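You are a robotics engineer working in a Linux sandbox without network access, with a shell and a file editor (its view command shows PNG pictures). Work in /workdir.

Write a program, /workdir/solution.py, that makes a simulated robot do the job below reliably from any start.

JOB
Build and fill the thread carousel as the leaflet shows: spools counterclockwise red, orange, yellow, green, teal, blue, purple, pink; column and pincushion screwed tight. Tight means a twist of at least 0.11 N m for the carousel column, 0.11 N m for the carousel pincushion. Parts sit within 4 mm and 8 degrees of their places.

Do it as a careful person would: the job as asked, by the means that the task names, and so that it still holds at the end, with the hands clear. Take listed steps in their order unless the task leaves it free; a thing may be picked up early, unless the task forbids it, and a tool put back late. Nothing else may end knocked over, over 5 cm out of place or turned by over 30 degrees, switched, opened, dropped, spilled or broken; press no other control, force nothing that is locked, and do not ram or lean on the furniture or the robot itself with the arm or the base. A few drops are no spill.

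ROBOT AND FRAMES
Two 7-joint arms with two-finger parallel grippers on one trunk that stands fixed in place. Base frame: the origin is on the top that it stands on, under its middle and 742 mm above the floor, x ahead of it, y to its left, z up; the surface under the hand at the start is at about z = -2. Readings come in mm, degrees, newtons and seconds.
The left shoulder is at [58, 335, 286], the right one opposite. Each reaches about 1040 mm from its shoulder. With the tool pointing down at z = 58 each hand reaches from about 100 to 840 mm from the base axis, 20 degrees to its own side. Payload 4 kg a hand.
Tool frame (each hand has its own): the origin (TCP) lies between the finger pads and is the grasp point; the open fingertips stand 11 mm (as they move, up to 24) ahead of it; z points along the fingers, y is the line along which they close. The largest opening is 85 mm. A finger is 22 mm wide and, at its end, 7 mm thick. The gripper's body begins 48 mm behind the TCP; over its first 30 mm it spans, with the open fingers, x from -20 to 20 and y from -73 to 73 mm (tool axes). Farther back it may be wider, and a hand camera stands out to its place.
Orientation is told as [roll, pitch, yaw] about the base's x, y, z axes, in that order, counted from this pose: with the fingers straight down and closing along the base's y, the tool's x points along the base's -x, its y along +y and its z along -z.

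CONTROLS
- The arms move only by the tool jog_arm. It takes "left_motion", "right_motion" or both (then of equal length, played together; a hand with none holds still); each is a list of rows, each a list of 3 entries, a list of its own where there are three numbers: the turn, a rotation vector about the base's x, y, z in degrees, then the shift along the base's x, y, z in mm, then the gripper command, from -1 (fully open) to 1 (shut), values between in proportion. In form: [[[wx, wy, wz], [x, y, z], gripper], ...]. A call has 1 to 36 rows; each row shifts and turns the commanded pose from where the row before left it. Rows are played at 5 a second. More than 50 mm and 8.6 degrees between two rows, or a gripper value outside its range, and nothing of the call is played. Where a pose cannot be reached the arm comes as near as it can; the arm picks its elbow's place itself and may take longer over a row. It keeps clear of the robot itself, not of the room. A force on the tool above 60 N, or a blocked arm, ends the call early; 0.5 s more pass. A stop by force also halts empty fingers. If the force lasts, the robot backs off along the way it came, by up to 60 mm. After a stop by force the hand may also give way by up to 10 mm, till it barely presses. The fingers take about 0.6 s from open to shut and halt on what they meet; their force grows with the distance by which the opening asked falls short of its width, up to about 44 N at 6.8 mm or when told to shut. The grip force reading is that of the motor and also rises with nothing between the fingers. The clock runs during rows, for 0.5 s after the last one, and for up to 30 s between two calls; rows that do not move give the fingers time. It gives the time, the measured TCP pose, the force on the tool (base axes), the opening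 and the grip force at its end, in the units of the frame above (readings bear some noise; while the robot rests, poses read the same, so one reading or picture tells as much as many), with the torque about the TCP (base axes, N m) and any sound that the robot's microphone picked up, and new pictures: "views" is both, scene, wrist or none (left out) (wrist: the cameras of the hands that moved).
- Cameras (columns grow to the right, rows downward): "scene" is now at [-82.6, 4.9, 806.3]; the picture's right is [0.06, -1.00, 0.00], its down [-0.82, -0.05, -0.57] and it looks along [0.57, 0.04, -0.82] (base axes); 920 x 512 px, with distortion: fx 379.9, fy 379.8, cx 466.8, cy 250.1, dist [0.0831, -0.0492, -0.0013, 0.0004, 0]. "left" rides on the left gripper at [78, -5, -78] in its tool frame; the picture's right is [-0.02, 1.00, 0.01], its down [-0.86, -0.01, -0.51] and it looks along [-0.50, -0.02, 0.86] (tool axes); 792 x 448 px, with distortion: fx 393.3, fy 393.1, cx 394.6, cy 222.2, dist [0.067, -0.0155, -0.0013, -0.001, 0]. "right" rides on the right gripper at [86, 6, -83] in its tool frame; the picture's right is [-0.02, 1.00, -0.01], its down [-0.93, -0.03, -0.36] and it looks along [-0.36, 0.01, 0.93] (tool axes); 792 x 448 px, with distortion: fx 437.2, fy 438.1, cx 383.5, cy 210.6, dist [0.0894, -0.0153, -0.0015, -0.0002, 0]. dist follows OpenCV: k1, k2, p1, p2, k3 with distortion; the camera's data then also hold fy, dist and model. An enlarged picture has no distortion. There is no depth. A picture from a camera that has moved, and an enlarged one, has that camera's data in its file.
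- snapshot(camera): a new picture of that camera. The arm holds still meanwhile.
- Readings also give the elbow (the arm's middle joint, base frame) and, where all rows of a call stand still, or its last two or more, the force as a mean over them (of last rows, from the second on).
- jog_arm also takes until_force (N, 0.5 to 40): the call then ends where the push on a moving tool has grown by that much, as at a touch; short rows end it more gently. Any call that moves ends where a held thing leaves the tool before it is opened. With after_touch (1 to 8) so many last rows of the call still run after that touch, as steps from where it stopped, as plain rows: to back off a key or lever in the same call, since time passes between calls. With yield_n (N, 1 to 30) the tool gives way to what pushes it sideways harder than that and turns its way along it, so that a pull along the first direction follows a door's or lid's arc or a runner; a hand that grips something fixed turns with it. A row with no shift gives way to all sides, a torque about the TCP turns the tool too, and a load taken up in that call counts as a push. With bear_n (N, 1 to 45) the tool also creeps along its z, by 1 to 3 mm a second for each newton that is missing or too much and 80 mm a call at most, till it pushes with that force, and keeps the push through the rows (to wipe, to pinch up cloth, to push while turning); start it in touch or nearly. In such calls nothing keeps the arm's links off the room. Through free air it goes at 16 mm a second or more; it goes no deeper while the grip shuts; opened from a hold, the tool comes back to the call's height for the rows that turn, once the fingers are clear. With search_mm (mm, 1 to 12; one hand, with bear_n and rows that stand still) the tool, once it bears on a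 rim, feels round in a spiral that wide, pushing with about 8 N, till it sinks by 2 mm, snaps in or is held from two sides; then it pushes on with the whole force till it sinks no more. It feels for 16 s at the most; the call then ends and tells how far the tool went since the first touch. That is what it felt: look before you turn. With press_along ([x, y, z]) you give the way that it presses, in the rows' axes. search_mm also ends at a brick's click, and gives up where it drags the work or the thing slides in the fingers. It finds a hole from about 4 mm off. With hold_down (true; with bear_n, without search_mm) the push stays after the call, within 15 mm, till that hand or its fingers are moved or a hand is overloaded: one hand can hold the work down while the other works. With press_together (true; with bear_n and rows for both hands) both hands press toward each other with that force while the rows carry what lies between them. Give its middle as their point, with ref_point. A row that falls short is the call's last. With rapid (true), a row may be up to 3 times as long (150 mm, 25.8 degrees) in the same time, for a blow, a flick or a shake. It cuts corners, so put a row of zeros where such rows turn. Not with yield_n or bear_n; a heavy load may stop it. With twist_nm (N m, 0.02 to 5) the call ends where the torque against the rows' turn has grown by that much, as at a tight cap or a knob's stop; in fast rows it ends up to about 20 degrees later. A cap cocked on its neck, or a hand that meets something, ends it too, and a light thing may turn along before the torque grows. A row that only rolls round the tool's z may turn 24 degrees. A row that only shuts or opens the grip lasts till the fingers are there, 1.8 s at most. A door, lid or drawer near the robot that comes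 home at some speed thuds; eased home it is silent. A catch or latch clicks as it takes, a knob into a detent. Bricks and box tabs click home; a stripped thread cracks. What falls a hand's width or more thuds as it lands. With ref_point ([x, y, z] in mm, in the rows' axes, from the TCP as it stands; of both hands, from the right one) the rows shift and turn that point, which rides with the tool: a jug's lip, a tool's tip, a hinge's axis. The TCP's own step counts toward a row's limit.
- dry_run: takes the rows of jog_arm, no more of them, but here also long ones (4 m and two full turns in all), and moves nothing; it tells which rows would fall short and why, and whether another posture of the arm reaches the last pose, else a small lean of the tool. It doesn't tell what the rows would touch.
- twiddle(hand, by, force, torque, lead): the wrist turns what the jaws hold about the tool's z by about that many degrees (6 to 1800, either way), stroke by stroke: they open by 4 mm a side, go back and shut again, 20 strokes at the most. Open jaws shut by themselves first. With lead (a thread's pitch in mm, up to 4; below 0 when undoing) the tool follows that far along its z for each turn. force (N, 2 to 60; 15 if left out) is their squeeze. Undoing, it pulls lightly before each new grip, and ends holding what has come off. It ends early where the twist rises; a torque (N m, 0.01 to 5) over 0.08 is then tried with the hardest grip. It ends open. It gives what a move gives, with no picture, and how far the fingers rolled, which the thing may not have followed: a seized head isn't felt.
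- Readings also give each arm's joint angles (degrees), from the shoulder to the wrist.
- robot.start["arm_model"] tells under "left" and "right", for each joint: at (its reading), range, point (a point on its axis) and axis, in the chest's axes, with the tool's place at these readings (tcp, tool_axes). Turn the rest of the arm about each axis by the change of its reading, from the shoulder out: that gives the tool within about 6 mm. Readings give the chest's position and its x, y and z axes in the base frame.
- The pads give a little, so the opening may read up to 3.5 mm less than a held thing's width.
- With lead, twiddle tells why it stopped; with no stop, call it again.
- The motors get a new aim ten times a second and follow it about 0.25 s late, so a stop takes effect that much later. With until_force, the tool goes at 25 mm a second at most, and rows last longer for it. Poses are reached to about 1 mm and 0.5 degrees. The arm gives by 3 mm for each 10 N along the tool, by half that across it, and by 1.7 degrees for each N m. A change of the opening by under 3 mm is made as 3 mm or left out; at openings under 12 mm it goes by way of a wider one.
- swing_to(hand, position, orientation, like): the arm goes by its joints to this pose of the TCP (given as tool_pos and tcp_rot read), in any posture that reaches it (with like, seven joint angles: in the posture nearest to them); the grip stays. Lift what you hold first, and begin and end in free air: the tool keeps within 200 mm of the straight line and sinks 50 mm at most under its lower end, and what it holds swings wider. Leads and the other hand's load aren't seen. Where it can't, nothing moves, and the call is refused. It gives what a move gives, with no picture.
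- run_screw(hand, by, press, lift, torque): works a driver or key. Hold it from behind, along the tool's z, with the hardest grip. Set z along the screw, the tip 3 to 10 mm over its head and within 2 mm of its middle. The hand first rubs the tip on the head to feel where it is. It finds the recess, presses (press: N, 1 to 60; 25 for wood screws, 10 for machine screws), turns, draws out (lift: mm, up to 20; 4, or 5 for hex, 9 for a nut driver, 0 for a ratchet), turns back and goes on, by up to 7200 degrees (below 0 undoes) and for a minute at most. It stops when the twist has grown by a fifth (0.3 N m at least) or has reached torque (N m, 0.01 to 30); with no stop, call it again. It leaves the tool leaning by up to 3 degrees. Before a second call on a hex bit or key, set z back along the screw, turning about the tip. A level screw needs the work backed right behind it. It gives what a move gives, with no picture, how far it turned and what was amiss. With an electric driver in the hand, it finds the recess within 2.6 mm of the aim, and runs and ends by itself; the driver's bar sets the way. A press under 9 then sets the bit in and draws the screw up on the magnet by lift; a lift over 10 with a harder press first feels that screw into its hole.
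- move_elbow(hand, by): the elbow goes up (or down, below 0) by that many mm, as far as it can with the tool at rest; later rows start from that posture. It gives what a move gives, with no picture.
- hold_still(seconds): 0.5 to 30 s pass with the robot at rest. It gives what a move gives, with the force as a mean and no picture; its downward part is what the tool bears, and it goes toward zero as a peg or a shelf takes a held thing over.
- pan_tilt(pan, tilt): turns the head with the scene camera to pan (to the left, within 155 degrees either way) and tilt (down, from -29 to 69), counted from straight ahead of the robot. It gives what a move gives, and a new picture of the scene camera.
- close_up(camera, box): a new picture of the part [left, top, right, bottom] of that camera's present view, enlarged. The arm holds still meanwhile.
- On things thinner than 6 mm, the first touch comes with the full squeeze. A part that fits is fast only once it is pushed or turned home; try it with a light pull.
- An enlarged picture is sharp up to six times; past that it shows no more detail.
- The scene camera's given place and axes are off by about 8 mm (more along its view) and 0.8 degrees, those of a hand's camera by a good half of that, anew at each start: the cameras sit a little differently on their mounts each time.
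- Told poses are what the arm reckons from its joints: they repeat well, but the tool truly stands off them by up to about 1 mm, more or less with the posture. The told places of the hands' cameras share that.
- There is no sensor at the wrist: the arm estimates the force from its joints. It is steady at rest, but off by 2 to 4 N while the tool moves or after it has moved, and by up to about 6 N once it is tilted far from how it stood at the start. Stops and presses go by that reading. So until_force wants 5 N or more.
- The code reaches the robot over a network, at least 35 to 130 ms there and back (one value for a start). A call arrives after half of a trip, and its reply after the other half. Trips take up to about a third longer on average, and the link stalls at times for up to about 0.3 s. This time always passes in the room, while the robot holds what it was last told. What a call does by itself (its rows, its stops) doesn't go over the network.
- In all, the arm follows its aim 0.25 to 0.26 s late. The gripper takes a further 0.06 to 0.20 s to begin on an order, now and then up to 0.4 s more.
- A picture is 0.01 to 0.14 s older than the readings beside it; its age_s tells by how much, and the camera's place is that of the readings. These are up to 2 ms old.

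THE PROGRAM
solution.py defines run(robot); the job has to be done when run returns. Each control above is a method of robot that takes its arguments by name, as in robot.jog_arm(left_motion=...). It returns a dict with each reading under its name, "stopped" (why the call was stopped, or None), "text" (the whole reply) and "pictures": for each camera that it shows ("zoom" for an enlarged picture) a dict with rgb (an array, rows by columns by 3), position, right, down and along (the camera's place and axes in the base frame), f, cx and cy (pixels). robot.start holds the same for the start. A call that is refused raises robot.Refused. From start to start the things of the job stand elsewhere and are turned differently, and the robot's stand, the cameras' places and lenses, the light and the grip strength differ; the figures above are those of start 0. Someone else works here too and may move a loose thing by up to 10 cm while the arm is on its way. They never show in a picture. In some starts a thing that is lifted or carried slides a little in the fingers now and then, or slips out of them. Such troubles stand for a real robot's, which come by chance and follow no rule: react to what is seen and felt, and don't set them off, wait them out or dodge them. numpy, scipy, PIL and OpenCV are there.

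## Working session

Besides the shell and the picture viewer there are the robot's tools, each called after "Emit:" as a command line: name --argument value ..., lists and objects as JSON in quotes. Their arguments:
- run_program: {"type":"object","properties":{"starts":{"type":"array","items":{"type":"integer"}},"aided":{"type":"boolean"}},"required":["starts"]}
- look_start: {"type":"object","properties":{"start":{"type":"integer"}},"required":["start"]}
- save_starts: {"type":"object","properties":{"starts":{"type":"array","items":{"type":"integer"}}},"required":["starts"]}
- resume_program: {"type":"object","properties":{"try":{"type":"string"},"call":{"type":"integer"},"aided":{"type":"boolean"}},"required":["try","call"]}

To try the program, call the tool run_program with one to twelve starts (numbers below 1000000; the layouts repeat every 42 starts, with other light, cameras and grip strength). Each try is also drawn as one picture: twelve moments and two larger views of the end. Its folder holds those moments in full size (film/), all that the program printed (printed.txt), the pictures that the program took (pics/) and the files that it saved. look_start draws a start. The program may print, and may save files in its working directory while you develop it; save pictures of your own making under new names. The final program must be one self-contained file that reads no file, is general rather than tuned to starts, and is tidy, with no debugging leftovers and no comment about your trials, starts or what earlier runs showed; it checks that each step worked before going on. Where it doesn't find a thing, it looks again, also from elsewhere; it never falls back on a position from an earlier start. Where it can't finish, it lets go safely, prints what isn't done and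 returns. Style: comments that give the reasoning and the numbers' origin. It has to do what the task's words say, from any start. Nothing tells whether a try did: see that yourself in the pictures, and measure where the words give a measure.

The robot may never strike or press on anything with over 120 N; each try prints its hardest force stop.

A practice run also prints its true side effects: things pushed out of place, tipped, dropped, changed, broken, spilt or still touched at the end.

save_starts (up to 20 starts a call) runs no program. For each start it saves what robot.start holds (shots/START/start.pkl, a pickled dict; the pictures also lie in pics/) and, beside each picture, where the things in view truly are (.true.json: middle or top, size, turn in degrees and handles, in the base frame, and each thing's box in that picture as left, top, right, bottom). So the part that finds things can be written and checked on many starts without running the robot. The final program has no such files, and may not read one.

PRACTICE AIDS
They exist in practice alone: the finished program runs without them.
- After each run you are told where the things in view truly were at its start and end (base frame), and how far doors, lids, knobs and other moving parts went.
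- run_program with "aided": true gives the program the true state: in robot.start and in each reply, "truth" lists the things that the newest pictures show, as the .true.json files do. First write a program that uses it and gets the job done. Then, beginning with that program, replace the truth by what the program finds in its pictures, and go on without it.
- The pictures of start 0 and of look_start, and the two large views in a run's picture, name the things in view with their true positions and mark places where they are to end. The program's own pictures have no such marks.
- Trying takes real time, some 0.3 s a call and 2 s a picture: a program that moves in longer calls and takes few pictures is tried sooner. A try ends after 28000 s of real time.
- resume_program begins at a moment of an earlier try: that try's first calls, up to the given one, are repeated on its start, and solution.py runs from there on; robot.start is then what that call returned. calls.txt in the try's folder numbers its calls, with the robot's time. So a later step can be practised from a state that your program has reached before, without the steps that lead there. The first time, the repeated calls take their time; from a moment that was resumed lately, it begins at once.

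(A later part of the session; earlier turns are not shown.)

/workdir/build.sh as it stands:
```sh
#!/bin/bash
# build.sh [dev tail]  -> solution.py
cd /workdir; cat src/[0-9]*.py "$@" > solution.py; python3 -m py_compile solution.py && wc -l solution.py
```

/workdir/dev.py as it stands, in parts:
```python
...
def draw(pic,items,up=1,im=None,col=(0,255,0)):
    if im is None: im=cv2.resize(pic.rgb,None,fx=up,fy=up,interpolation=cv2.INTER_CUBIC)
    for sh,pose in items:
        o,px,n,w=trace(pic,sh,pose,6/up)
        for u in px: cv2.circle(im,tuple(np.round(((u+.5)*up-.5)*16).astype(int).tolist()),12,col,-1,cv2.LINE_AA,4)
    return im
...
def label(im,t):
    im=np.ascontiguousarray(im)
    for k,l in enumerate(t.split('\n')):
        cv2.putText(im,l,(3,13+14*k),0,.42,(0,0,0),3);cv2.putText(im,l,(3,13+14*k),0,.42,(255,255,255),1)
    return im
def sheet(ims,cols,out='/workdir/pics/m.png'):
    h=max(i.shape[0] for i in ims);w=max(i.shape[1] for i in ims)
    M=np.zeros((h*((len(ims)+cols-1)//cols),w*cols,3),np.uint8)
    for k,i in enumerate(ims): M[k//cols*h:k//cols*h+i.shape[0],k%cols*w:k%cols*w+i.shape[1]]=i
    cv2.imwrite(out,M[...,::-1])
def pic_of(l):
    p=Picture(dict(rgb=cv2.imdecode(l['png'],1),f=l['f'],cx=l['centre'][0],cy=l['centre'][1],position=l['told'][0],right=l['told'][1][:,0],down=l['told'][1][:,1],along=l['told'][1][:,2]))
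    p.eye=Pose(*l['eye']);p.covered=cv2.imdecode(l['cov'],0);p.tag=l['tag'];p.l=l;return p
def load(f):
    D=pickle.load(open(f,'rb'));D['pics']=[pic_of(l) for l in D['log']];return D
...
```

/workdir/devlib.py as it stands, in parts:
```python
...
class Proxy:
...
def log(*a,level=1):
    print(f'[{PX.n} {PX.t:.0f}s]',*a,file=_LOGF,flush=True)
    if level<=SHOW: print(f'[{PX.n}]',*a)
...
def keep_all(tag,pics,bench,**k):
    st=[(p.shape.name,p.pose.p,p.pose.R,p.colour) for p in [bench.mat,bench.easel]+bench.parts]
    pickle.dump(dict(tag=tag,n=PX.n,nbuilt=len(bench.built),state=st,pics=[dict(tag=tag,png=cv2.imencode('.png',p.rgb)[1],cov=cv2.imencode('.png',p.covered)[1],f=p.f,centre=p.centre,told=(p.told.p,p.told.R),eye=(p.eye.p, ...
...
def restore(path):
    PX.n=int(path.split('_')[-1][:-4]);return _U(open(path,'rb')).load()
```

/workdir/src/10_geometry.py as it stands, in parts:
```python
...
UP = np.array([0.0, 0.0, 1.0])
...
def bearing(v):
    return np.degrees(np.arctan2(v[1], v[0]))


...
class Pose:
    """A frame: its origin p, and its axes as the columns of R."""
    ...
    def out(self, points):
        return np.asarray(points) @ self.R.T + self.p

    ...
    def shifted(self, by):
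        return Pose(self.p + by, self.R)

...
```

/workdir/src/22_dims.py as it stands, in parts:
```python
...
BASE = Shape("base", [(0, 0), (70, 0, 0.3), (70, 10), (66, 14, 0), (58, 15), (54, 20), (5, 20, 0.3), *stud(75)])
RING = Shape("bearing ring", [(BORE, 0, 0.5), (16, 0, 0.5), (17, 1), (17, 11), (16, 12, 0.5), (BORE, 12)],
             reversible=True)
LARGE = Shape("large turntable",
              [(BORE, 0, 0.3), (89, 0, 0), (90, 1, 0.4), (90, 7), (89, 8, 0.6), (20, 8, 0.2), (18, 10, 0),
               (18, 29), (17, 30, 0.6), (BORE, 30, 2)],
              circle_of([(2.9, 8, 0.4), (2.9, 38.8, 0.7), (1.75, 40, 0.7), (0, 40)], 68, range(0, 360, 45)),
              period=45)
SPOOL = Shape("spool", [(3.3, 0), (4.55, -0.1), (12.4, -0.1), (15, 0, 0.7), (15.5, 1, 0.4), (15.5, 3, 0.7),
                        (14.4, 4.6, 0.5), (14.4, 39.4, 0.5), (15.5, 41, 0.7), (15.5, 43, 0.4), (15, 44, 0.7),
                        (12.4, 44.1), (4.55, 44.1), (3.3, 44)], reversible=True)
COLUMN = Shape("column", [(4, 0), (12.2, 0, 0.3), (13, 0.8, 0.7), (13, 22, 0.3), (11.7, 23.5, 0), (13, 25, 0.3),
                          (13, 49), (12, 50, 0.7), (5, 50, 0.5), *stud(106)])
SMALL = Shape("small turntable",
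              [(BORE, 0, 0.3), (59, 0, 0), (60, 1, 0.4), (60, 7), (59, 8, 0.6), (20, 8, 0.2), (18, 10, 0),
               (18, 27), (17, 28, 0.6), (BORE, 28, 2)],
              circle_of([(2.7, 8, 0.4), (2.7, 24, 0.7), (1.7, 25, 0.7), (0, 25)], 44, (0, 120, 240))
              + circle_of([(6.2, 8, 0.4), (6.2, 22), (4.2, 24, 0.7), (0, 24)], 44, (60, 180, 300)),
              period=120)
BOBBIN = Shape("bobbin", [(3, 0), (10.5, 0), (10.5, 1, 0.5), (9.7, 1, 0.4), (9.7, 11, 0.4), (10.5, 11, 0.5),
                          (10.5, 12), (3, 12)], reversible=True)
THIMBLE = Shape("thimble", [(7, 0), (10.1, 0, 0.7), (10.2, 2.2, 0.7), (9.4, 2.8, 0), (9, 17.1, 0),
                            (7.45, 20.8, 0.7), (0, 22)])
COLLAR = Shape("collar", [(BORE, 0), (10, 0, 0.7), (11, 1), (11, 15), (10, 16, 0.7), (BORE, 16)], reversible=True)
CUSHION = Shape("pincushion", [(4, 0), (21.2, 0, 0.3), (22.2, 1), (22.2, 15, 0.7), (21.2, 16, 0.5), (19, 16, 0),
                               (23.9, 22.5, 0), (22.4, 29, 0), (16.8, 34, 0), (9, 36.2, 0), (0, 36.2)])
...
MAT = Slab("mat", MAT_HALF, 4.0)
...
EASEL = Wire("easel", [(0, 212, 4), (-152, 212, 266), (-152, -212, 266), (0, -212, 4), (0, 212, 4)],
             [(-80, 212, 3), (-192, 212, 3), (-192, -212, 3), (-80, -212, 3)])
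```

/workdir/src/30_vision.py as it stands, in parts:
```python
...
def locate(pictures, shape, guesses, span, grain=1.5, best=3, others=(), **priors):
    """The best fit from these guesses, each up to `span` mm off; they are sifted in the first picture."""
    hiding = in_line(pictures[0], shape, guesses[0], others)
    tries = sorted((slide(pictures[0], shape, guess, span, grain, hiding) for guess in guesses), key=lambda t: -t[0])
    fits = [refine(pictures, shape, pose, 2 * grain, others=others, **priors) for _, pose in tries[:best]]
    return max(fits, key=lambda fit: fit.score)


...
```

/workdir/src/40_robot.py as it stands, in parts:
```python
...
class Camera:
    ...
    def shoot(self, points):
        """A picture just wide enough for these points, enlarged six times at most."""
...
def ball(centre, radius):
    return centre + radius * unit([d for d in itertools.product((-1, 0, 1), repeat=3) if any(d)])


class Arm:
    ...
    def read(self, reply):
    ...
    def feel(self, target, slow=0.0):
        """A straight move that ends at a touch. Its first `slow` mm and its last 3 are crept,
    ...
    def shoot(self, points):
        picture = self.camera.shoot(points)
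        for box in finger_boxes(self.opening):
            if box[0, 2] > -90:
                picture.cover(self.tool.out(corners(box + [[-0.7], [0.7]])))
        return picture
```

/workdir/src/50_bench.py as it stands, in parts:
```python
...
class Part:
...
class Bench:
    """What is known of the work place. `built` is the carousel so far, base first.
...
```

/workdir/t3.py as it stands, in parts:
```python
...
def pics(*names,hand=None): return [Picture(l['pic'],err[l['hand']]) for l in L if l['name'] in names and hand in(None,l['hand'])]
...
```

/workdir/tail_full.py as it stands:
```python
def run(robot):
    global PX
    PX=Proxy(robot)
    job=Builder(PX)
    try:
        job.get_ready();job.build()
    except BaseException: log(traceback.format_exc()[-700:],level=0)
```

Emit:
run_program --starts '[7,6]' --aided true

```text
start 7: the program ran to its end; ended at 55 s after 23 calls; force stops 0; side effects: none; picture: runs/011_start7/film.png
truly, at the start (base frame, mm): carousel base middle [477.0, 79.0, 42.0], turned 92.0 degrees; bearing ring middle [597.0, -284.0, 10.0], turned 7.0 degrees; large turntable middle [413.0, -236.0, 24.0], turned 139.0 degrees; carousel spool middle [483.0, 336.0, 26.0], turned 58.0 degrees; carousel spool middle [514.0, 432.0, 26.0], turned 64.0 degrees; carousel spool middle [341.0, 292.0, 26.0], turned -90.0 degrees; carousel spool middle [619.0, 51.0, 26.0], turned 75.0 degrees; carousel spool middle [569.0, 274.0, 26.0], turned 31.0 degrees; carousel spool middle [487.0, 278.0, 26.0], turned 54.0 degrees; carousel spool middle [454.0, 237.0, 26.0], turned 62.0 degrees; carousel spool middle [520.0, 217.0, 26.0], turned 109.0 degrees; small turntable middle [365.0, 367.0, 18.0], turned 46.0 degrees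; carousel bobbin middle [501.0, -55.0, 10.0], turned 138.0 degrees; carousel thimble middle [624.0, 95.0, 15.0], turned 113.0 degrees; carousel bobbin middle [404.0, -105.0, 10.0], turned -6.0 degrees; carousel thimble middle [452.0, 186.0, 15.0], turned -152.0 degrees
truly, at the end (base frame, mm): carousel base middle [477.0, 79.0, 42.0], turned 92.0 degrees; bearing ring middle [597.0, -284.0, 10.0], turned 7.0 degrees; large turntable middle [413.0, -236.0, 24.0], turned 139.0 degrees; carousel spool middle [483.0, 336.0, 26.0], turned 58.0 degrees; carousel spool middle [514.0, 432.0, 26.0], turned 64.0 degrees; carousel spool middle [341.0, 292.0, 26.0], turned -90.0 degrees; carousel spool middle [619.0, 51.0, 26.0], turned 75.0 degrees; carousel spool middle [569.0, 274.0, 26.0], turned 31.0 degrees; carousel spool middle [487.0, 278.0, 26.0], turned 54.0 degrees; carousel spool middle [454.0, 237.0, 26.0], turned 62.0 degrees; carousel spool middle [520.0, 217.0, 26.0], turned 109.0 degrees; small turntable middle [365.0, 367.0, 18.0], turned 46.0 degrees; carousel bobbin middle [501.0, -55.0, 10.0], turned 138.0 degrees; carousel thimble middle [624.0, 95.0, 15.0], turned 113.0 degrees; carousel bobbin middle [404.0, -105.0, 10.0], turned -6.0 degrees; carousel thimble middle [452.0, 186.0, 15.0], turned -152.0 degrees
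[23] Traceback (most recent call last):
  File "solution.py", line 1571, in run
    job.get_ready();job.build()
    ~~~~~~~~~~~~~^^
  File "solution.py", line 1201, in get_ready
    sightings += [(*sighting, fit.pose)] * (min(fit.score, sighting[1].score) > 0.35)
                 ~~~~~~~~~~~~~~~~~~~~~~~~^~~~~~~~~~~~~~~~~~~~~~~~~~~~~~~~~~~~~~~~~~~~
TypeError: can't multiply sequence by non-int of type 'numpy.bool'

start 6: the program ran to its end; ended at 51 s after 23 calls; force stops 0; side effects: none; picture: runs/011_start6/film.png
truly, at the start (base frame, mm): carousel base middle [446.0, -5.0, 42.0], turned -79.0 degrees; bearing ring middle [652.0, -308.0, 11.0], turned 154.0 degrees; large turntable middle [447.0, -322.0, 25.0], turned 81.0 degrees; carousel spool middle [598.0, 129.0, 27.0], turned 90.0 degrees; carousel spool middle [512.0, 135.0, 27.0], turned 142.0 degrees; carousel spool middle [604.0, 322.0, 27.0], turned 73.0 degrees; carousel spool middle [462.0, 159.0, 27.0], turned -176.0 degrees; carousel spool middle [626.0, 34.0, 27.0], turned -60.0 degrees; carousel spool middle [575.0, 185.0, 27.0], turned -161.0 degrees; carousel spool middle [506.0, 189.0, 27.0], turned -135.0 degrees; carousel spool middle [547.0, 283.0, 27.0], turned 112.0 degrees; small turntable middle [383.0, 299.0, 19.0], turned 38.0 degrees; carousel bobbin middle [440.0, 98.0, 11.0], turned 155.0 degrees; carousel thimble middle [612.0, -40.0, 16.0], turned 3.0 degrees; carousel bobbin middle [490.0, -180.0, 11.0], turned 144.0 degrees; carousel thimble middle [465.0, 360.0, 16.0], turned 173.0 degrees
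truly, at the end (base frame, mm): carousel base middle [446.0, -5.0, 42.0], turned -79.0 degrees; bearing ring middle [652.0, -308.0, 11.0], turned 154.0 degrees; large turntable middle [447.0, -322.0, 25.0], turned 81.0 degrees; carousel spool middle [598.0, 129.0, 27.0], turned 90.0 degrees; carousel spool middle [512.0, 135.0, 27.0], turned 142.0 degrees; carousel spool middle [604.0, 322.0, 27.0], turned 73.0 degrees; carousel spool middle [462.0, 159.0, 27.0], turned -176.0 degrees; carousel spool middle [626.0, 34.0, 27.0], turned -60.0 degrees; carousel spool middle [575.0, 185.0, 27.0], turned -161.0 degrees; carousel spool middle [506.0, 189.0, 27.0], turned -135.0 degrees; carousel spool middle [547.0, 283.0, 27.0], turned 112.0 degrees; small turntable middle [383.0, 299.0, 19.0], turned 38.0 degrees; carousel bobbin middle [440.0, 98.0, 11.0], turned 155.0 degrees; carousel thimble middle [612.0, -40.0, 16.0], turned 3.0 degrees; carousel bobbin middle [490.0, -180.0, 11.0], turned 144.0 degrees; carousel thimble middle [465.0, 360.0, 16.0], turned 173.0 degrees
[23] Traceback (most recent call last):
  File "solution.py", line 1571, in run
    job.get_ready();job.build()
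    ~~~~~~~~~~~~~^^
  File "solution.py", line 1201, in get_ready
    sightings += [(*sighting, fit.pose)] * (min(fit.score, sighting[1].score) > 0.35)
                 ~~~~~~~~~~~~~~~~~~~~~~~~^~~~~~~~~~~~~~~~~~~~~~~~~~~~~~~~~~~~~~~~~~~~
TypeError: can't multiply sequence by non-int of type 'numpy.bool'
```

```bash
cd /workdir && cat runs/011_start7/log.txt | head; python3 - <<'E'
p='src/70_job.py';s=open(p).read()
s=s.replace('''                    sightings += [(*sighting, fit.pose)] * (min(fit.score, sighting[1].score) > 0.35)
''','''                    if min(fit.score, sighting[1].score) > 0.35:
                        sightings.append((*sighting, fit.pose))
''')
open(p,'w').write(s)
E
./build.sh devlib.py tail_full.py
```

```text
[2 14s] left [-25.8  10.8   0.9  95.7   0.   73.5  26.7]
[4 23s] right [-23.5  10.6   3.8  96.   -0.5  73.3  27.4]
[6 24s] mat 0.36 [493.6  71.    9.6]
[6 24s] easel 0.5 [301.  -36.8  -0.4]
[21 52s] left [ 5.  -0.1  7. ] [477.   78.9   4.1] 0.14563771963711647
[23 55s] small turntable 0.48417031582319836 0.5846252498435066 [365.4 366.6   4.5]
[23 55s] Traceback (most recent call last):
  File "solution.py", line 1571, in run
    job.get_ready();job.build()
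    ~~~~~~~~~~~~~^^
1573 solution.py
```

Emit:
run_program --starts '[7]' --aided true

```text
start 7: the program ran to its end; ended at 549 s after 319 calls; force stops 0; side effects: carousel column is still touched; picture: runs/012_start7/film.png
truly, at the start (base frame, mm): carousel base middle [477.0, 79.0, 42.0], turned 92.0 degrees; bearing ring middle [597.0, -284.0, 10.0], turned 7.0 degrees; large turntable middle [413.0, -236.0, 24.0], turned 139.0 degrees; carousel spool middle [483.0, 336.0, 26.0], turned 58.0 degrees; carousel spool middle [514.0, 432.0, 26.0], turned 64.0 degrees; carousel spool middle [341.0, 292.0, 26.0], turned -90.0 degrees; carousel spool middle [619.0, 51.0, 26.0], turned 75.0 degrees; carousel spool middle [569.0, 274.0, 26.0], turned 31.0 degrees; carousel spool middle [487.0, 278.0, 26.0], turned 54.0 degrees; carousel spool middle [454.0, 237.0, 26.0], turned 62.0 degrees; carousel spool middle [520.0, 217.0, 26.0], turned 109.0 degrees; small turntable middle [365.0, 367.0, 18.0], turned 46.0 degrees; carousel bobbin middle [501.0, -55.0, 10.0], turned 138.0 degrees; carousel thimble middle [624.0, 95.0, 15.0], turned 113.0 degrees; carousel bobbin middle [404.0, -105.0, 10.0], turned -6.0 degrees; carousel thimble middle [452.0, 186.0, 15.0], turned -152.0 degrees
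truly, at the end (base frame, mm): carousel base middle [477.0, 79.0, 42.0], turned 92.0 degrees; large turntable middle [477.0, 79.0, 56.0], turned 164.0 degrees; carousel spool middle [536.0, 112.0, 67.0], turned 27.0 degrees; carousel spool middle [496.0, 144.0, 67.0], turned 23.0 degrees; carousel spool middle [444.0, 139.0, 67.0], turned -110.0 degrees; carousel spool middle [412.0, 98.0, 67.0], turned 94.0 degrees; carousel spool middle [418.0, 47.0, 67.0], turned -20.0 degrees; carousel spool middle [458.0, 14.0, 67.0], turned -3.0 degrees; carousel spool middle [510.0, 19.0, 67.0], turned 42.0 degrees; carousel spool middle [543.0, 60.0, 67.0], turned 138.0 degrees; small turntable middle [365.0, 367.0, 18.0], turned 46.0 degrees; carousel bobbin middle [501.0, -55.0, 10.0], turned 138.0 degrees; carousel thimble middle [624.0, 95.0, 15.0], turned 113.0 degrees; carousel bobbin middle [404.0, -105.0, 10.0], turned -6.0 degrees; carousel thimble middle [372.0, 211.0, 15.0], turned -153.0 degrees; carousel bobbin middle [622.0, -123.0, 10.0], turned 124.0 degrees
[319] Traceback (most recent call last):
  File "solution.py", line 1572, in run
    job.get_ready();job.build()
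                    ~~~~~~~~~^^
  File "solution.py", line 1528, in build
    self.do_step(index)
    ~~~~~~~~~~~~^^^^^^^
  File "solution.py", line 1511, in do_step
    self.screw(arm, index)
    ~~~~~~~~~~^^^^^^^^^^^^
  File "solution.py", line 1520, in screw
    raise SystemExit
SystemExit
```

```bash
cd /workdir && cat runs/012_start7/log.txt
```

```text
[2 14s] left [-23.8  10.6   3.5  96.1  -0.7  73.2  27.5]
[4 23s] right [-23.8  10.8   3.8  95.8  -1.   73.5  28. ]
[6 24s] mat 0.35 [494.2  70.9   9.6]
[6 24s] easel 0.51 [301.  -36.9  -0.4]
[22 53s] left [5.6 0.  6.8] [476.9  78.9   4.3] 0.15143728993615763
[24 57s] small turntable 0.48479070403799684 0.5743910279737703 [365.5 366.7   4.9]
[38 81s] right [ 6.7 -3.5  1.2] [477.   79.3   4.2] 0.13283246430445403
[40 87s] large turntable 0.5454509748724911 0.6155184747784574 [ 412.9 -235.8    5.4]
[40 87s] head [-3.5 -7.4 -3.7] 0.17512165670672383
[40 87s] mat 0.4 [482.8  65.9   4.2]
[40 87s] easel 0.62 [298.  -38.8  -5.8]
[61 118s] survey 20 / 20 bobbin [501. -55.  10.] t0 e1.0; thimble [623.  95.  15.] t0 e0.9; bobbin [ 622. -123.   10.] t0 e0.8 margin (np.float64(0.04), 'orange')
[61 118s] checkpoint 0
[63 151s] inspect bearing ring 0.68 moved [0.2 0.1 0.1] tilt 0
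[66 158s] pick bearing ring right cost 0.2 open 48 score 0.74 moved [0.  0.  0.3]
[68 162s]    grip 33.7 at [-0.5 -0.2  0.5] F [-0.8  0.1  0.4]
[71 168s]    sight base 0.63 shift [-0.  -0.2  0. ] spin -0.0 tilt 0.2
[72 168s]    gauge 0.56 foot [ 0.   0.4 26.3] change [-0.2  0.9 -0. ] lean [0.1 0.3]
[76 172s]    over [ 0.1 -0.5 58.4] F [ 1.1  0.1 -0.8]
[77 177s]    down [ 0.2 -0.   0.3] F [ 0.7 -0.2  2.1] None
[80 180s]    sight base 0.55 shift [0.1 0.1 0. ] spin 0.0 tilt 0.1
[80 180s]    seated 0.69 off [0.7 0.  1.5] tilt 0.2
[80 180s] checkpoint 1
[82 184s] inspect thimble 0.54 moved [-0.3  0.   0.1] tilt 0
[85 186s] pick thimble right cost 0.0 open 33 score 0.55 moved [0.2 0.1 0.1]
[87 190s]    grip 18.7 at [-0.8 -0.4 -0.3] F [0.5 0.8 0.9]
[89 192s]    gauge 0.66 foot [ 0.8  0.2 29.1] change [ 0.1 -0.3 -0. ] lean [-0.3  0.6]
[89 192s] put down thimble at [372.  211.8   4.5] tilt 0 tool [-0. -0. -1.]
[91 196s]    at [-0.3 -0.1  0.1] F [ 0.  -1.6  0. ] joints [ 64.2  58.6  10.   62.8 -10.2  60.1   1. ]
[97 209s]    sight base 0.56 shift [-0.2  0.   0. ] spin 0.0 tilt 0.1
[99 214s] inspect large turntable 0.57 moved [0.1 0.1 0.1] tilt 1
[102 217s] pick large turntable right cost 1.3 open 50 score 0.53 moved [ 0.1 -0.1  0.1]
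[104 222s]    grip 36.1 at [-0.5  0.1  0.2] F [-1.4  0.1  1.3]
[107 228s]    gauge 0.45 foot [ 0.5  0.3 35.3] change [ 0. -0. -0.] lean [ 0.1 -0.1]
[111 232s]    over [-0.3  0.5 46.7] F [-0.5  0.1 -1.1]
[112 236s]    down [0.2 0.6 1.3] F [-1.9 -1.1  2.8] None
[115 239s]    sight base 0.34 shift [-0.  -0.  -0.1] spin -0.0 tilt 0.0
[115 239s]    seated 0.49 off [0.3 0.7 1.3] tilt 0.3
[115 239s] checkpoint 2
[118 247s] inspect red spool 0.70 moved [-0.1 -0.1 -0.1] tilt 0
[121 251s] pick red spool left cost 0.8 open 45 score 0.68 moved [-0.  -0.   0.2]
[123 256s]    grip 30.8 at [0.1 0.7 0.5] F [-1.2 -0.5  0.3]
[126 260s]    sight large turntable 0.55 shift [0.2 0.1 1.4] spin 0.0 tilt 0.4
[127 260s]    gauge 0.69 foot [ 0.1 -0.3 39.7] change [-0.3 -0.8 -0.5] lean [ 0.1 -0. ]
[131 264s]    over [-0.4 -0.  34.5] F [-0.8  0.3  0.3]
[132 268s]    down [ 0.4 -0.3  0.6] F [-0.7  0.1  0.4] None
[135 271s]    sight large turntable 0.44 shift [ 0.   0.1 -0.3] spin -0.6 tilt 0.4
[135 271s]    seated 0.59 off [-0.1  0.5 -0.1] tilt 0.1
[135 271s] checkpoint 3
[137 276s] inspect orange spool 0.60 moved [-0.4 -0.   0.1] tilt 0
[140 278s] pick orange spool left cost 0.1 open 45 score 0.64 moved [0.3 0.1 0.1]
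[142 283s]    grip 30.8 at [-0.5  1.5  0.8] F [0.2 0.4 0. ]
[145 288s]    sight large turntable 0.56 shift [ 0.4 -0.   0.3] spin -0.0 tilt 0.5
[146 288s]    gauge 0.63 foot [ 0.6 -0.2 39.4] change [ 0.4 -1.7 -1. ] lean [-0.3 -0.1]
[150 292s]    over [-0.5 -0.2 34.4] F [-0.2 -1.   0.8]
[151 295s]    down [-0.2 -0.4  0.8] F [-0.4  0.4  1.5] None
[154 299s]    sight large turntable 0.51 shift [-0.3 -0.6 -0.2] spin 0.1 tilt 0.5
[154 299s]    seated 0.55 off [-0.5  0.   0.1] tilt 0.1
[154 299s] checkpoint 4
[159 314s] inspect yellow spool 0.55 moved [-0.5 -0.8 -0.3] tilt 0
[162 318s] pick yellow spool right cost 0.6 open 45 score 0.59 moved [0.  0.3 0.3]
[164 323s]    grip 30.8 at [-0.8 -0.5 -0. ] F [-1.3 -0.2 -1.3]
[167 327s]    sight large turntable 0.53 shift [-0.5  0.5 -0.4] spin 0.1 tilt 0.5
[168 327s]    gauge 0.61 foot [ 0.9  0.3 39.1] change [ 0.1 -0.1 -0.5] lean [-0.4  0. ]
[172 332s]    over [-0.2  0.1 34.2] F [-0.2 -0.2  0.1]
[173 335s]    down [-0.1  0.3  1. ] F [0.1 0.9 1.2] None
[176 338s]    sight large turntable 0.50 shift [0.2 0.2 0.2] spin 0.1 tilt 0.6
[176 338s]    seated 0.56 off [-0.2 -0.3  0.8] tilt 0.2
[176 338s] checkpoint 5
[180 347s] inspect green spool 0.69 moved [ 0.6  0.1 -0.1] tilt 0
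[183 353s] pick green spool right cost 0.2 open 45 score 0.70 moved [-0.3 -0.2  0.2]
[185 357s]    grip 30.4 at [-0.8 -0.1  0.7] F [-1.1  1.5  1.4]
[188 362s]    sight large turntable 0.59 shift [ 0.2 -0.2 -0. ] spin 0.0 tilt 0.5
[189 362s]    gauge 0.70 foot [ 1.1  0.5 40.2] change [ 0.5  0.2 -0.2] lean [ 0.  -0.2]
[193 366s]    over [ 0.  -0.4 34.1] F [-0.6  1.9 -1.1]
[194 370s]    down [0.1 0.1 0.4] F [0.5 0.4 1.6] None
[197 373s]    sight large turntable 0.57 shift [-0.1  0.2  0.1] spin 0.1 tilt 0.6
[197 373s]    seated 0.64 off [-0.  -0.1  0.3] tilt 0.3
[197 373s] checkpoint 6
[200 382s] inspect teal spool 0.62 moved [ 0.  -0.1  0.1] tilt 0
[203 385s] pick teal spool left cost 0.0 open 45 score 0.63 moved [0.2 0.  0.2]
[205 389s]    grip 29.7 at [-0.3  1.4  0.2] F [ 0.9  1.2 -0.2]
[208 395s]    sight large turntable 0.59 shift [ 0.  -1.1 -0.2] spin 6.2 tilt 0.4
[209 395s]    gauge 0.65 foot [ 0.8 -0.5 39.5] change [ 0.3 -1.8 -0.3] lean [0.1 0.1]
[213 399s]    over [ 0.2  0.2 35.1] F [-0.6 -0.6  0.3]
[214 401s]    ! jog_arm stopped in row 8 (left hand): the force on the tool changed by as much as was asked; the commanded pose now lies on the row's line, as far along as the tool got []
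[214 401s]    down [ 0.2 -0.8 30. ] F [ 1.1 -0.3  2. ] stopped in row 8 (left hand): the force on the tool changed by as much as was asked; the commanded pose now lies on the row's line, as far along as the tool got
[214 401s] JAM teal spool 30.0
[217 404s]    sight large turntable 0.53 shift [0.4 0.4 0. ] spin 3.5 tilt 0.4
[218 404s]    gauge 0.67 foot [ 0.4 -0.  39.6] change [-0.4  0.4  0.1] lean [ 0.1 -0.2]
[222 408s]    over [-0.6 -0.3 35.2] F [-0.3  0.3  1.2]
[223 410s]    ! jog_arm stopped in row 8 (left hand): the force on the tool changed by as much as was asked; the commanded pose now lies on the row's line, as far along as the tool got []
[223 410s]    down [-0.2 -0.4 29.7] F [-0.7  0.   1.9] stopped in row 8 (left hand): the force on the tool changed by as much as was asked; the commanded pose now lies on the row's line, as far along as the tool got
[223 410s] JAM teal spool 29.7
[226 413s]    sight large turntable 0.49 shift [ 0.1  0.1 -0.1] spin -20.8 tilt 0.3
[227 413s]    gauge 0.65 foot [ 0.1 -0.4 39.5] change [-0.4 -0.3 -0. ] lean [ 0.3 -1.5]
[231 417s]    over [ 0.2 -0.1 33.6] F [0.8 0.  0.8]
[232 419s]    ! jog_arm stopped in row 8 (left hand): the force on the tool changed by as much as was asked; the commanded pose now lies on the row's line, as far along as the tool got []
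[232 419s]    down [ 0.5 -0.8 29.8] F [-0.5 -1.   2.8] stopped in row 8 (left hand): the force on the tool changed by as much as was asked; the commanded pose now lies on the row's line, as far along as the tool got
[232 419s] JAM teal spool 29.8
[235 422s]    sight large turntable 0.55 shift [-0.1 -0.1  0.2] spin 9.5 tilt 0.3
[236 422s]    gauge 0.69 foot [ 0.2 -0.2 39.4] change [ 0.2  0.2 -0.1] lean [ 0.2 -1.4]
[240 427s]    over [ 0.8  0.1 34.8] F [0.6 0.9 0.1]
[241 430s]    down [0.5 0.2 0.7] F [ 0.  -0.3  1. ] None
[244 433s]    sight large turntable 0.55 shift [-0.   0.  -0.4] spin -0.0 tilt 0.0
[244 433s]    seated 0.56 off [ 0.2  0.9 -0.5] tilt 0.2
[244 433s] checkpoint 7
[246 437s] inspect blue spool 0.68 moved [ 0.  -0.  -0.2] tilt 0
[249 442s] pick blue spool left cost 0.8 open 45 score 0.68 moved [-0.1  0.2  0.2]
[251 446s]    grip 29.9 at [-0.5  1.1 -0.9] F [0.6 0.8 1.1]
[254 452s]    sight large turntable 0.60 shift [0.3 0.4 0.1] spin -0.1 tilt 0.4
[255 452s]    gauge 0.64 foot [-0.2  0.1 38.2] change [ 0.3 -1.  -0.6] lean [-0.1  0.2]
[259 457s]    over [ 0.8 -0.  35.3] F [ 0.  -0.8 -0.5]
[260 460s]    down [ 0.6 -0.4  0.4] F [-0.4  0.1  2.6] None
[263 463s]    sight large turntable 0.57 shift [ 0.  -0.  -0.2] spin 0.5 tilt 0.3
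[263 463s]    seated 0.55 off [-0.3  0.3  0.6] tilt 0.2
[263 463s] checkpoint 8
[265 467s] inspect purple spool 0.70 moved [-0.1  0.  -0.4] tilt 0
[268 470s] pick purple spool left cost 0.8 open 45 score 0.66 moved [ 0.1 -0.2  0.3]
[270 475s]    grip 30.4 at [-0.4  0.7 -0.6] F [-1.3 -0.4  0.5]
[273 480s]    sight large turntable 0.45 shift [-0.3  0.1  0.4] spin -0.1 tilt 0.1
[274 480s]    gauge 0.68 foot [ 0.6 -0.1 38.4] change [-0.1 -0.7 -0.6] lean [-0.2  0.2]
[278 484s]    over [ 0.8 -0.5 35.9] F [-0.1  0.7 -0.4]
[279 488s]    down [ 0.4 -0.5  0.4] F [-2.4  0.1  3.3] None
[282 491s]    sight large turntable 0.48 shift [-0.  -0.  -0.2] spin 0.3 tilt 0.3
[282 491s]    seated 0.64 off [-0.1 -0.5  0.8] tilt 0.0
[282 491s] checkpoint 9
[284 494s] inspect pink spool 0.52 moved [-0.1  0.3 -0.2] tilt 0
[287 498s] pick pink spool left cost 0.2 open 45 score 0.54 moved [ 0.3 -0.4  0.2]
[289 502s]    grip 30.8 at [-0.6  1.7 -0.8] F [-0.8  1.  -0.1]
[292 507s]    sight large turntable 0.48 shift [0.1 0.9 0.3] spin 0.0 tilt 0.2
[293 507s]    gauge 0.57 foot [ 0.3  0.2 37.9] change [ 0.5 -1.7 -1. ] lean [-0.6 -0. ]
[297 511s]    over [ 0.1 -0.2 35.4] F [-0.8 -0.2 -0.7]
[298 515s]    down [ 0.7 -0.4  1.2] F [-1.5  0.1  1.5] None
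[301 518s]    sight large turntable 0.41 shift [-0.2 -0.3 -0.4] spin 7.2 tilt 0.1
[301 518s]    seated 0.05 off [-0.9 -0.3 -0.1] tilt 0.7
[303 521s]    sight large turntable 0.47 shift [ 0.1 -0.2  0.4] spin -5.7 tilt 0.2
[303 521s]    seated 0.53 off [-0.  -2.   1.3] tilt 0.3
[303 521s] checkpoint 10
[306 529s] inspect column 0.41 moved [ 0.  -0.1 -0.1] tilt 0
[309 532s] pick column right cost 0.0 open 40 score 0.46 moved [ 0.1 -0.  -0. ]
[311 538s]    grip 25.5 at [0.3 0.3 1.7] F [ 0.2 -0.2  3.1]
[314 544s]    sight large turntable 0.48 shift [ 0.1  0.1 -0.1] spin 7.7 tilt 0.1
[315 544s]    gauge 0.56 foot [-0.8  0.5 58.5] change [-0.2  0.3  0.7] lean [-0.1  0.1]
[319 548s]    over [-0.5  0.4 15.6] F [ 1.  -0.4 -2.3]
[319 548s] checkpoint screw
[319 548s] Traceback (most recent call last):
  File "solution.py", line 1572, in run
    job.get_ready();job.build()
                    ~~~~~~~~~^^
  File "solution.py", line 1528, in build
    self.do_step(index)
    ~~~~~~~~~~~~^^^^^^^
  File "solution.py", line 1511, in do_step
    self.screw(arm, index)
    ~~~~~~~~~~^^^^^^^^^^^^
  File "solution.py", line 1520, in screw
    raise SystemExit
SystemExit
```

View /workdir/runs/012_start7/film.png

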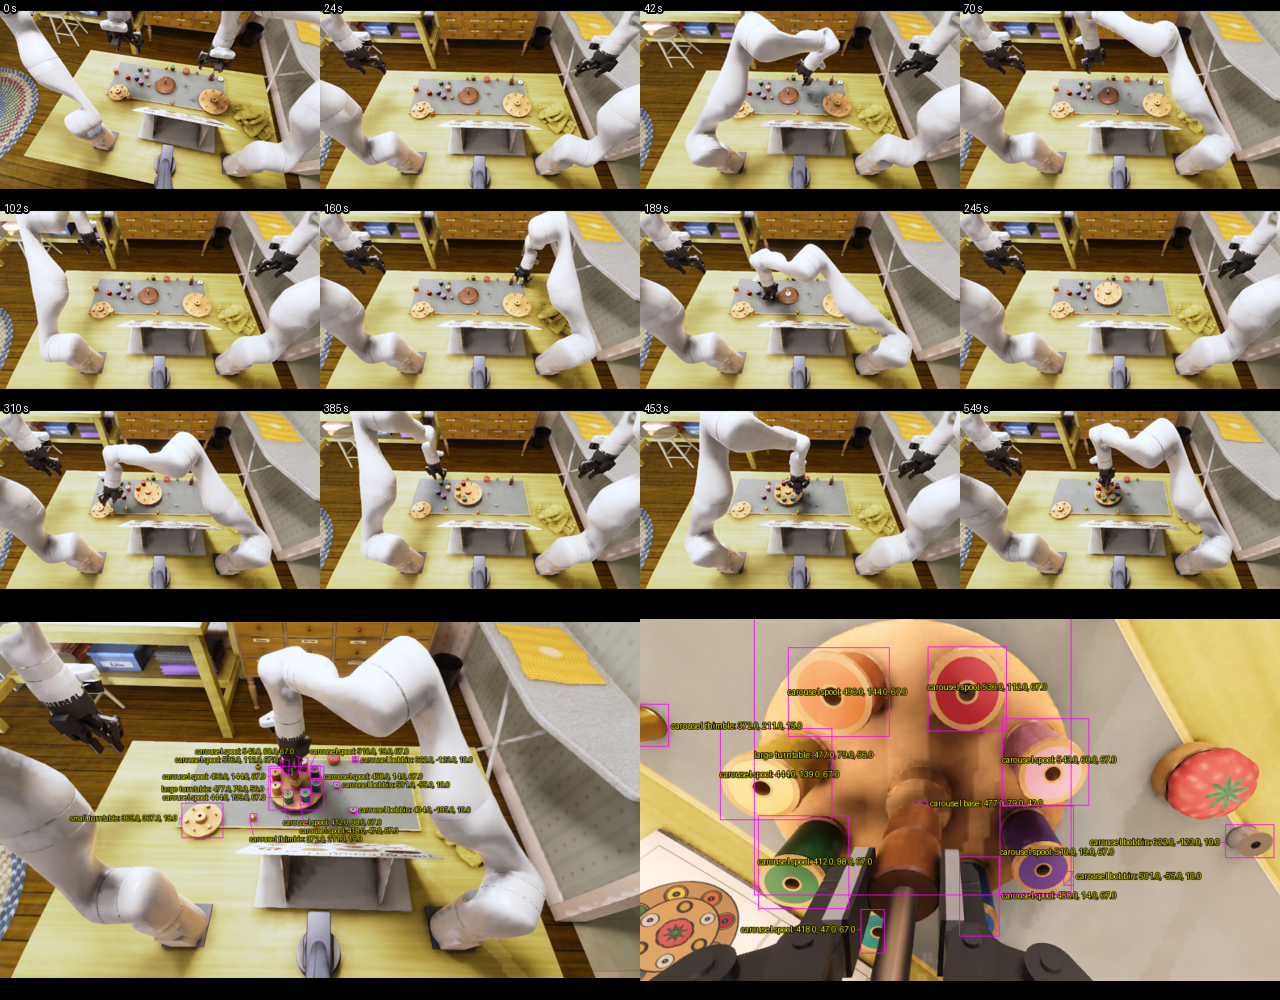

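```bash
cd /workdir && cat >> dev.py <<'E'
SHAPES={s.name:s for s in(BASE,RING,LARGE,SPOOL,COLUMN,SMALL,BOBBIN,THIMBLE,COLLAR,CUSHION,MAT,EASEL)}
def recs(run):
    f=open(glob.glob(f'/workdir/runs/{run}*/pics.pkl')[0],'rb');out=[]
    while 1:
        try: out.append(pickle.load(f))
        except Exception: return out
def bench_of(r):
    P=[Part(SHAPES[n],Pose(p,R),c) for n,p,R,c in r['state']];b=Bench(P[0],P[1],P[2]);b.built=P[2:2+r['nbuilt']];b.loose=P[2+r['nbuilt']:];return b
def show(run,ns,cols=2,scale=1.0,over=True):
    ims=[]
    for r in recs(run):
        if r['n'] in ns:
            for l in r['pics']:
                p=pic_of(l)
                items=[(SHAPES[r['fit'][0]],Pose(*r['fit'][1:]))] if 'fit' in r else [(q.shape,q.pose) for q in bench_of(r).parts]
                im=draw(p,items if over else [],1)
                ims.append(label(cv2.resize(im,None,fx=scale,fy=scale,interpolation=cv2.INTER_AREA),f"{r['n']} {r['tag']}"))
    sheet(ims,cols)
E
cat > sh.py <<'E'
import sys
exec(open('/workdir/dev.py').read())
a=sys.argv
show(a[1],[int(x) for x in a[2].split(',')],int(a[3]) if len(a)>3 else 2,float(a[4]) if len(a)>4 else 1,len(a)<=5)
E
python3 sh.py 012_start7 197,208,217,226,235,244,292,301,303,314 3 0.65; python3 - <<'E'
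exec(open('/workdir/dev.py').read())
for r in recs('012_start7'):
    if r['tag']=='sight':
        b=bench_of(r)
        if len(b.built)>2: print(r['n'],round(bearing(r['fit'][2][:,0]),1),end='; ')
E
```

```text
126 30.0; 135 29.4; 145 29.4; 154 29.5; 167 29.6; 176 29.7; 188 29.8; 197 29.9; 208 36.1; 217 39.6; 226 18.7; 235 28.2; 244 28.2; 254 28.1; 263 28.6; 273 28.5; 282 28.8; 292 28.8; 301 36.0; 303 30.3; 314 38.0; 
```

View /workdir/pics/m.png

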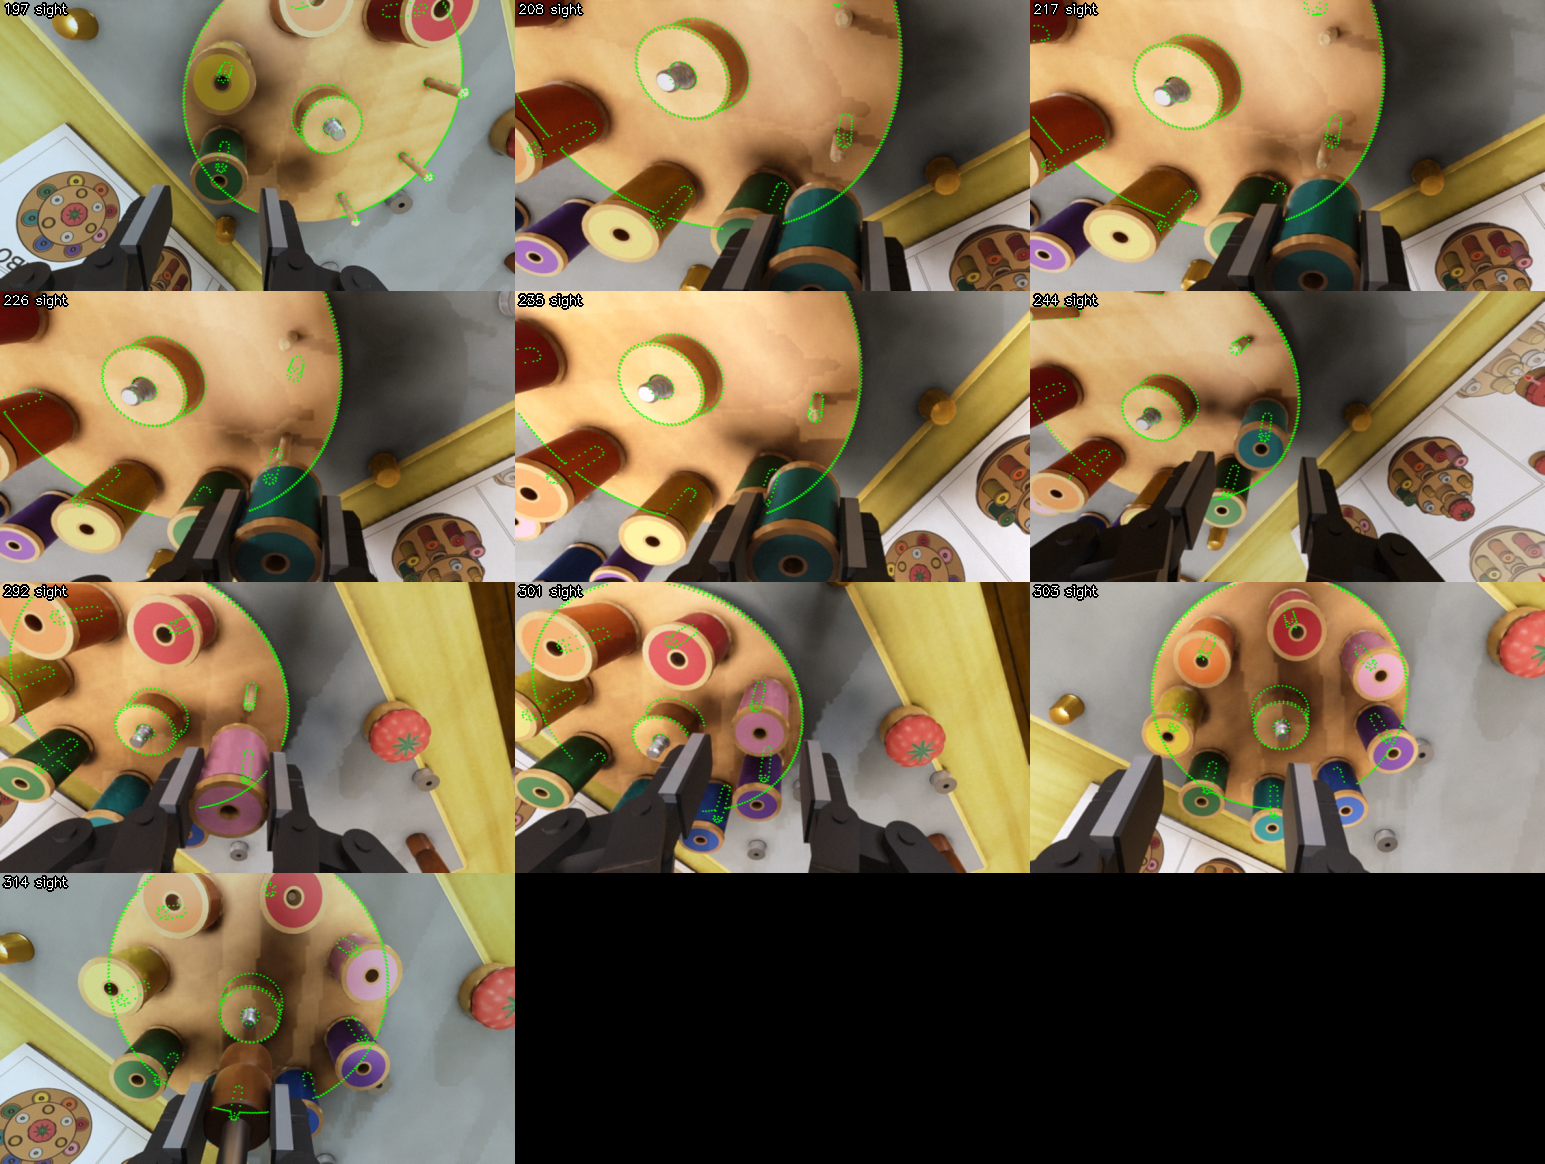

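```bash
cd /workdir && cat > tail_x.py <<'E'
def run(robot):
    global PX
    PX=Proxy(robot)
    job=restore('/workdir/runs/012_start7/state_319.pkl')
    arm=job.active;part=arm.load
    seat=job.seat(10)
    def st(t): log(t,'foot',part.pose.p-seat,'F',arm.force,'T',np.round(arm.torque*100),'op',arm.opening,'j7',arm.joints[6])
    try:
        st('start')
        arm.feel(arm.aim.shifted(-UP*16),slow=20);st('touch')
        log(arm.reply['text'])
        for k in range(3):
            r=arm.read(PX.twiddle(hand=arm.side,by=720,force=15,torque=0.16,lead=1.25));arm.aim=arm.tool
            st('tw');log(r['text'].split('\n')[0:2],[l for l in r['text'].split('\n') if not l.startswith(('left_','right_','chest','head','time'))],list(r))
            pic=arm.shoot(ball(part.middle-UP*30,100));keep_all('tw',[pic],job.bench)
    except BaseException: log(traceback.format_exc()[-700:],level=0)
E
./build.sh devlib.py tail_x.py
```

```text
1582 solution.py
```

Emit:
resume_program --try "012_start7" --call 319 --aided true

```text
start 7: the program ran to its end; ended at 686 s after 7 calls; force stops 0; side effects: none; picture: runs/013_start7/film.png
truly, at the start (base frame, mm): carousel base middle [477.0, 79.0, 42.0], turned 92.0 degrees; bearing ring middle [597.0, -284.0, 10.0], turned 7.0 degrees; large turntable middle [413.0, -236.0, 24.0], turned 139.0 degrees; carousel spool middle [483.0, 336.0, 26.0], turned 58.0 degrees; carousel spool middle [514.0, 432.0, 26.0], turned 64.0 degrees; carousel spool middle [341.0, 292.0, 26.0], turned -90.0 degrees; carousel spool middle [619.0, 51.0, 26.0], turned 75.0 degrees; carousel spool middle [569.0, 274.0, 26.0], turned 31.0 degrees; carousel spool middle [487.0, 278.0, 26.0], turned 54.0 degrees; carousel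 spool middle [454.0, 237.0, 26.0], turned 62.0 degrees; carousel spool middle [520.0, 217.0, 26.0], turned 109.0 degrees; small turntable middle [365.0, 367.0, 18.0], turned 46.0 degrees; carousel bobbin middle [501.0, -55.0, 10.0], turned 138.0 degrees; carousel thimble middle [624.0, 95.0, 15.0], turned 113.0 degrees; carousel bobbin middle [404.0, -105.0, 10.0], turned -6.0 degrees; carousel thimble middle [452.0, 186.0, 15.0], turned -152.0 degrees
truly, at the end (base frame, mm): carousel base middle [477.0, 79.0, 42.0], turned 92.0 degrees; large turntable middle [477.0, 79.0, 56.0], turned 164.0 degrees; carousel spool middle [536.0, 112.0, 67.0], turned 27.0 degrees; carousel spool middle [496.0, 144.0, 67.0], turned 23.0 degrees; carousel spool middle [444.0, 139.0, 67.0], turned -110.0 degrees; carousel spool middle [412.0, 99.0, 67.0], turned 94.0 degrees; carousel spool middle [418.0, 47.0, 67.0], turned -20.0 degrees; carousel spool middle [458.0, 14.0, 67.0], turned -3.0 degrees; carousel spool middle [510.0, 19.0, 67.0], turned 42.0 degrees; carousel spool middle [543.0, 60.0, 67.0], turned 138.0 degrees; small turntable middle [365.0, 367.0, 18.0], turned 46.0 degrees; carousel bobbin middle [501.0, -55.0, 10.0], turned 138.0 degrees; carousel thimble middle [624.0, 95.0, 15.0], turned 113.0 degrees; carousel bobbin middle [404.0, -105.0, 10.0], turned -6.0 degrees; carousel thimble middle [372.0, 211.0, 15.0], turned -153.0 degrees; carousel bobbin middle [622.0, -123.0, 10.0], turned 124.0 degrees
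```

```bash
cd /workdir && cat runs/013*/log.txt
```

```text
[319 0s] start foot [-0.4  0.5 15.6] F [ 1.  -0.4 -2.3] T [ 8.  9. -5.] op 25.5 j7 11.8
[320 551s]    ! jog_arm stopped in row 9 (right hand): the force on the tool changed by as much as was asked; the commanded pose now lies on the row's line, as far along as the tool got []
[320 551s] touch foot [0.  0.3 9.1] F [-1.   1.  -1.4] T [-18. -13.  -5.] op 25.5 j7 11.9
[320 551s] time: 551.0
left_tool_pos: [398.9, 501.6, 299.7]
left_tcp_rot: [-0.1, -0.2, -179.7]
left_wrist_force: [0.1, -1.5, -0.4]
left_torque: [0.39, -0.01, -0.05]
left_opening: 40.7
left_finger_force: 0.0
left_joint angles: [-3.3, 11.2, 28.9, 96.6, -5.4, 73.8, 33.0]
left_elbow: [144.0, 340.9, 698.0]
right_tool_pos: [478.1, 80.8, 135.7]
right_tcp_rot: [-0.1, -0.1, -134.4]
right_wrist_force: [-1.0, 1.0, -1.4]
right_torque: [-0.18, -0.13, -0.05]
right_opening: 25.5
right_finger_force: 27.7
right_joint angles: [54.2, 46.6, 19.8, 69.8, -15.7, 66.3, 11.9]
right_elbow: [244.1, -84.1, 573.9]
right joints allow a turn about the tool's z of: [210.0, -200.0]
chest position: [-0.1, -0.0, 285.8]
chest axes: [[1.0, 0.0, 0.0], [0.0, 1.0, 0.0], [0.0, 0.0, 1.0]]
head pan, tilt: [0.1, 55.0]
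stopped in row 9 (right hand): the force on the tool changed by as much as was asked; the commanded pose now lies on the row's line, as far along as the tool got
[321 600s] tw foot [-0.6  0.7  8.1] F [ 1.6  0.9 -0.3] T [ -8.  17. -10.] op 38.5 j7 -158.7
[321 600s] ['time: 600.0', 'left_tool_pos: [398.9, 501.6, 299.7]'] ['fingers rolled: 720.0', 'strokes: 5'] ['stopped', 'text', 'time', 'left_tool_pos', 'left_tcp_rot', 'left_wrist_force', 'left_mean force', 'left_torque', 'left_opening', 'left_finger_force', 'left_joint angles', 'left_elbow', 'right_tool_pos', 'right_tcp_rot', 'right_wrist_force', 'right_mean force', 'right_torque', 'right_opening', 'right_finger_force', 'right_joint angles', 'right_elbow', 'chest position', 'chest axes', 'head pan, tilt', 'fingers rolled', 'strokes', 'truth', 'pictures']
[323 659s] tw foot [-0.6  0.1  6. ] F [ 0.7 -0.1 -1.7] T [ 0.  4. -8.] op 38.5 j7 -161.2
[323 659s] ['time: 659.0', 'left_tool_pos: [398.9, 501.6, 299.7]'] ['fingers rolled: 720.0', 'strokes: 5'] ['stopped', 'text', 'time', 'left_tool_pos', 'left_tcp_rot', 'left_wrist_force', 'left_mean force', 'left_torque', 'left_opening', 'left_finger_force', 'left_joint angles', 'left_elbow', 'right_tool_pos', 'right_tcp_rot', 'right_wrist_force', 'right_mean force', 'right_torque', 'right_opening', 'right_finger_force', 'right_joint angles', 'right_elbow', 'chest position', 'chest axes', 'head pan, tilt', 'fingers rolled', 'strokes', 'truth', 'pictures']
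[325 686s]    ! twiddle the twist at the wrist rose to the torque asked for []
[325 686s] tw foot [-0.9 -0.2  6. ] F [-2.1  0.3 -2.5] T [  3. -23.   3.] op 38.7 j7 -113.8
[325 686s] ['time: 685.6', 'left_tool_pos: [398.9, 501.6, 299.7]'] ['fingers rolled: 152.0', 'strokes: 3', 'stopped: the twist at the wrist rose to the torque asked for'] ['stopped', 'text', 'time', 'left_tool_pos', 'left_tcp_rot', 'left_wrist_force', 'left_mean force', 'left_torque', 'left_opening', 'left_finger_force', 'left_joint angles', 'left_elbow', 'right_tool_pos', 'right_tcp_rot', 'right_wrist_force', 'right_mean force', 'right_torque', 'right_opening', 'right_finger_force', 'right_joint angles', 'right_elbow', 'chest position', 'chest axes', 'head pan, tilt', 'fingers rolled', 'strokes', 'truth', 'pictures']
```

```bash
cd /workdir && cat > t11.py <<'E'
exec(open('/workdir/dev.py').read())
ims=[]
for r in recs(sys.argv[1]):
    b=bench_of(r);ps=[pic_of(l) for l in r['pics']]
    base=b.built[0]
    fit=locate(ps,COLUMN,[Pose(base.pose.p+UP*(63+z)) for z in range(-2,12,2)],3,.8,others=b.built,tilt=1.,height=5)
    print(r['n'],fit.score,fit.pose.p-base.pose.p,fit.pose.tilt)
    ims+=[draw(p,[(COLUMN,fit.pose),(LARGE,b.built[2].pose)]) for p in ps]
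sheet(ims,2)
E
timeout 100 python3 t11.py 013_start7
```

```text
322 0.48232845848450007 [-0.32 -0.44 65.19] 0.27408297605368814
324 0.5028577719461166 [-0.32  0.04 62.36] 0.22119362138146986
326 0.4950671197262674 [-0.94  0.7  60.89] 0.13302056324288297
```

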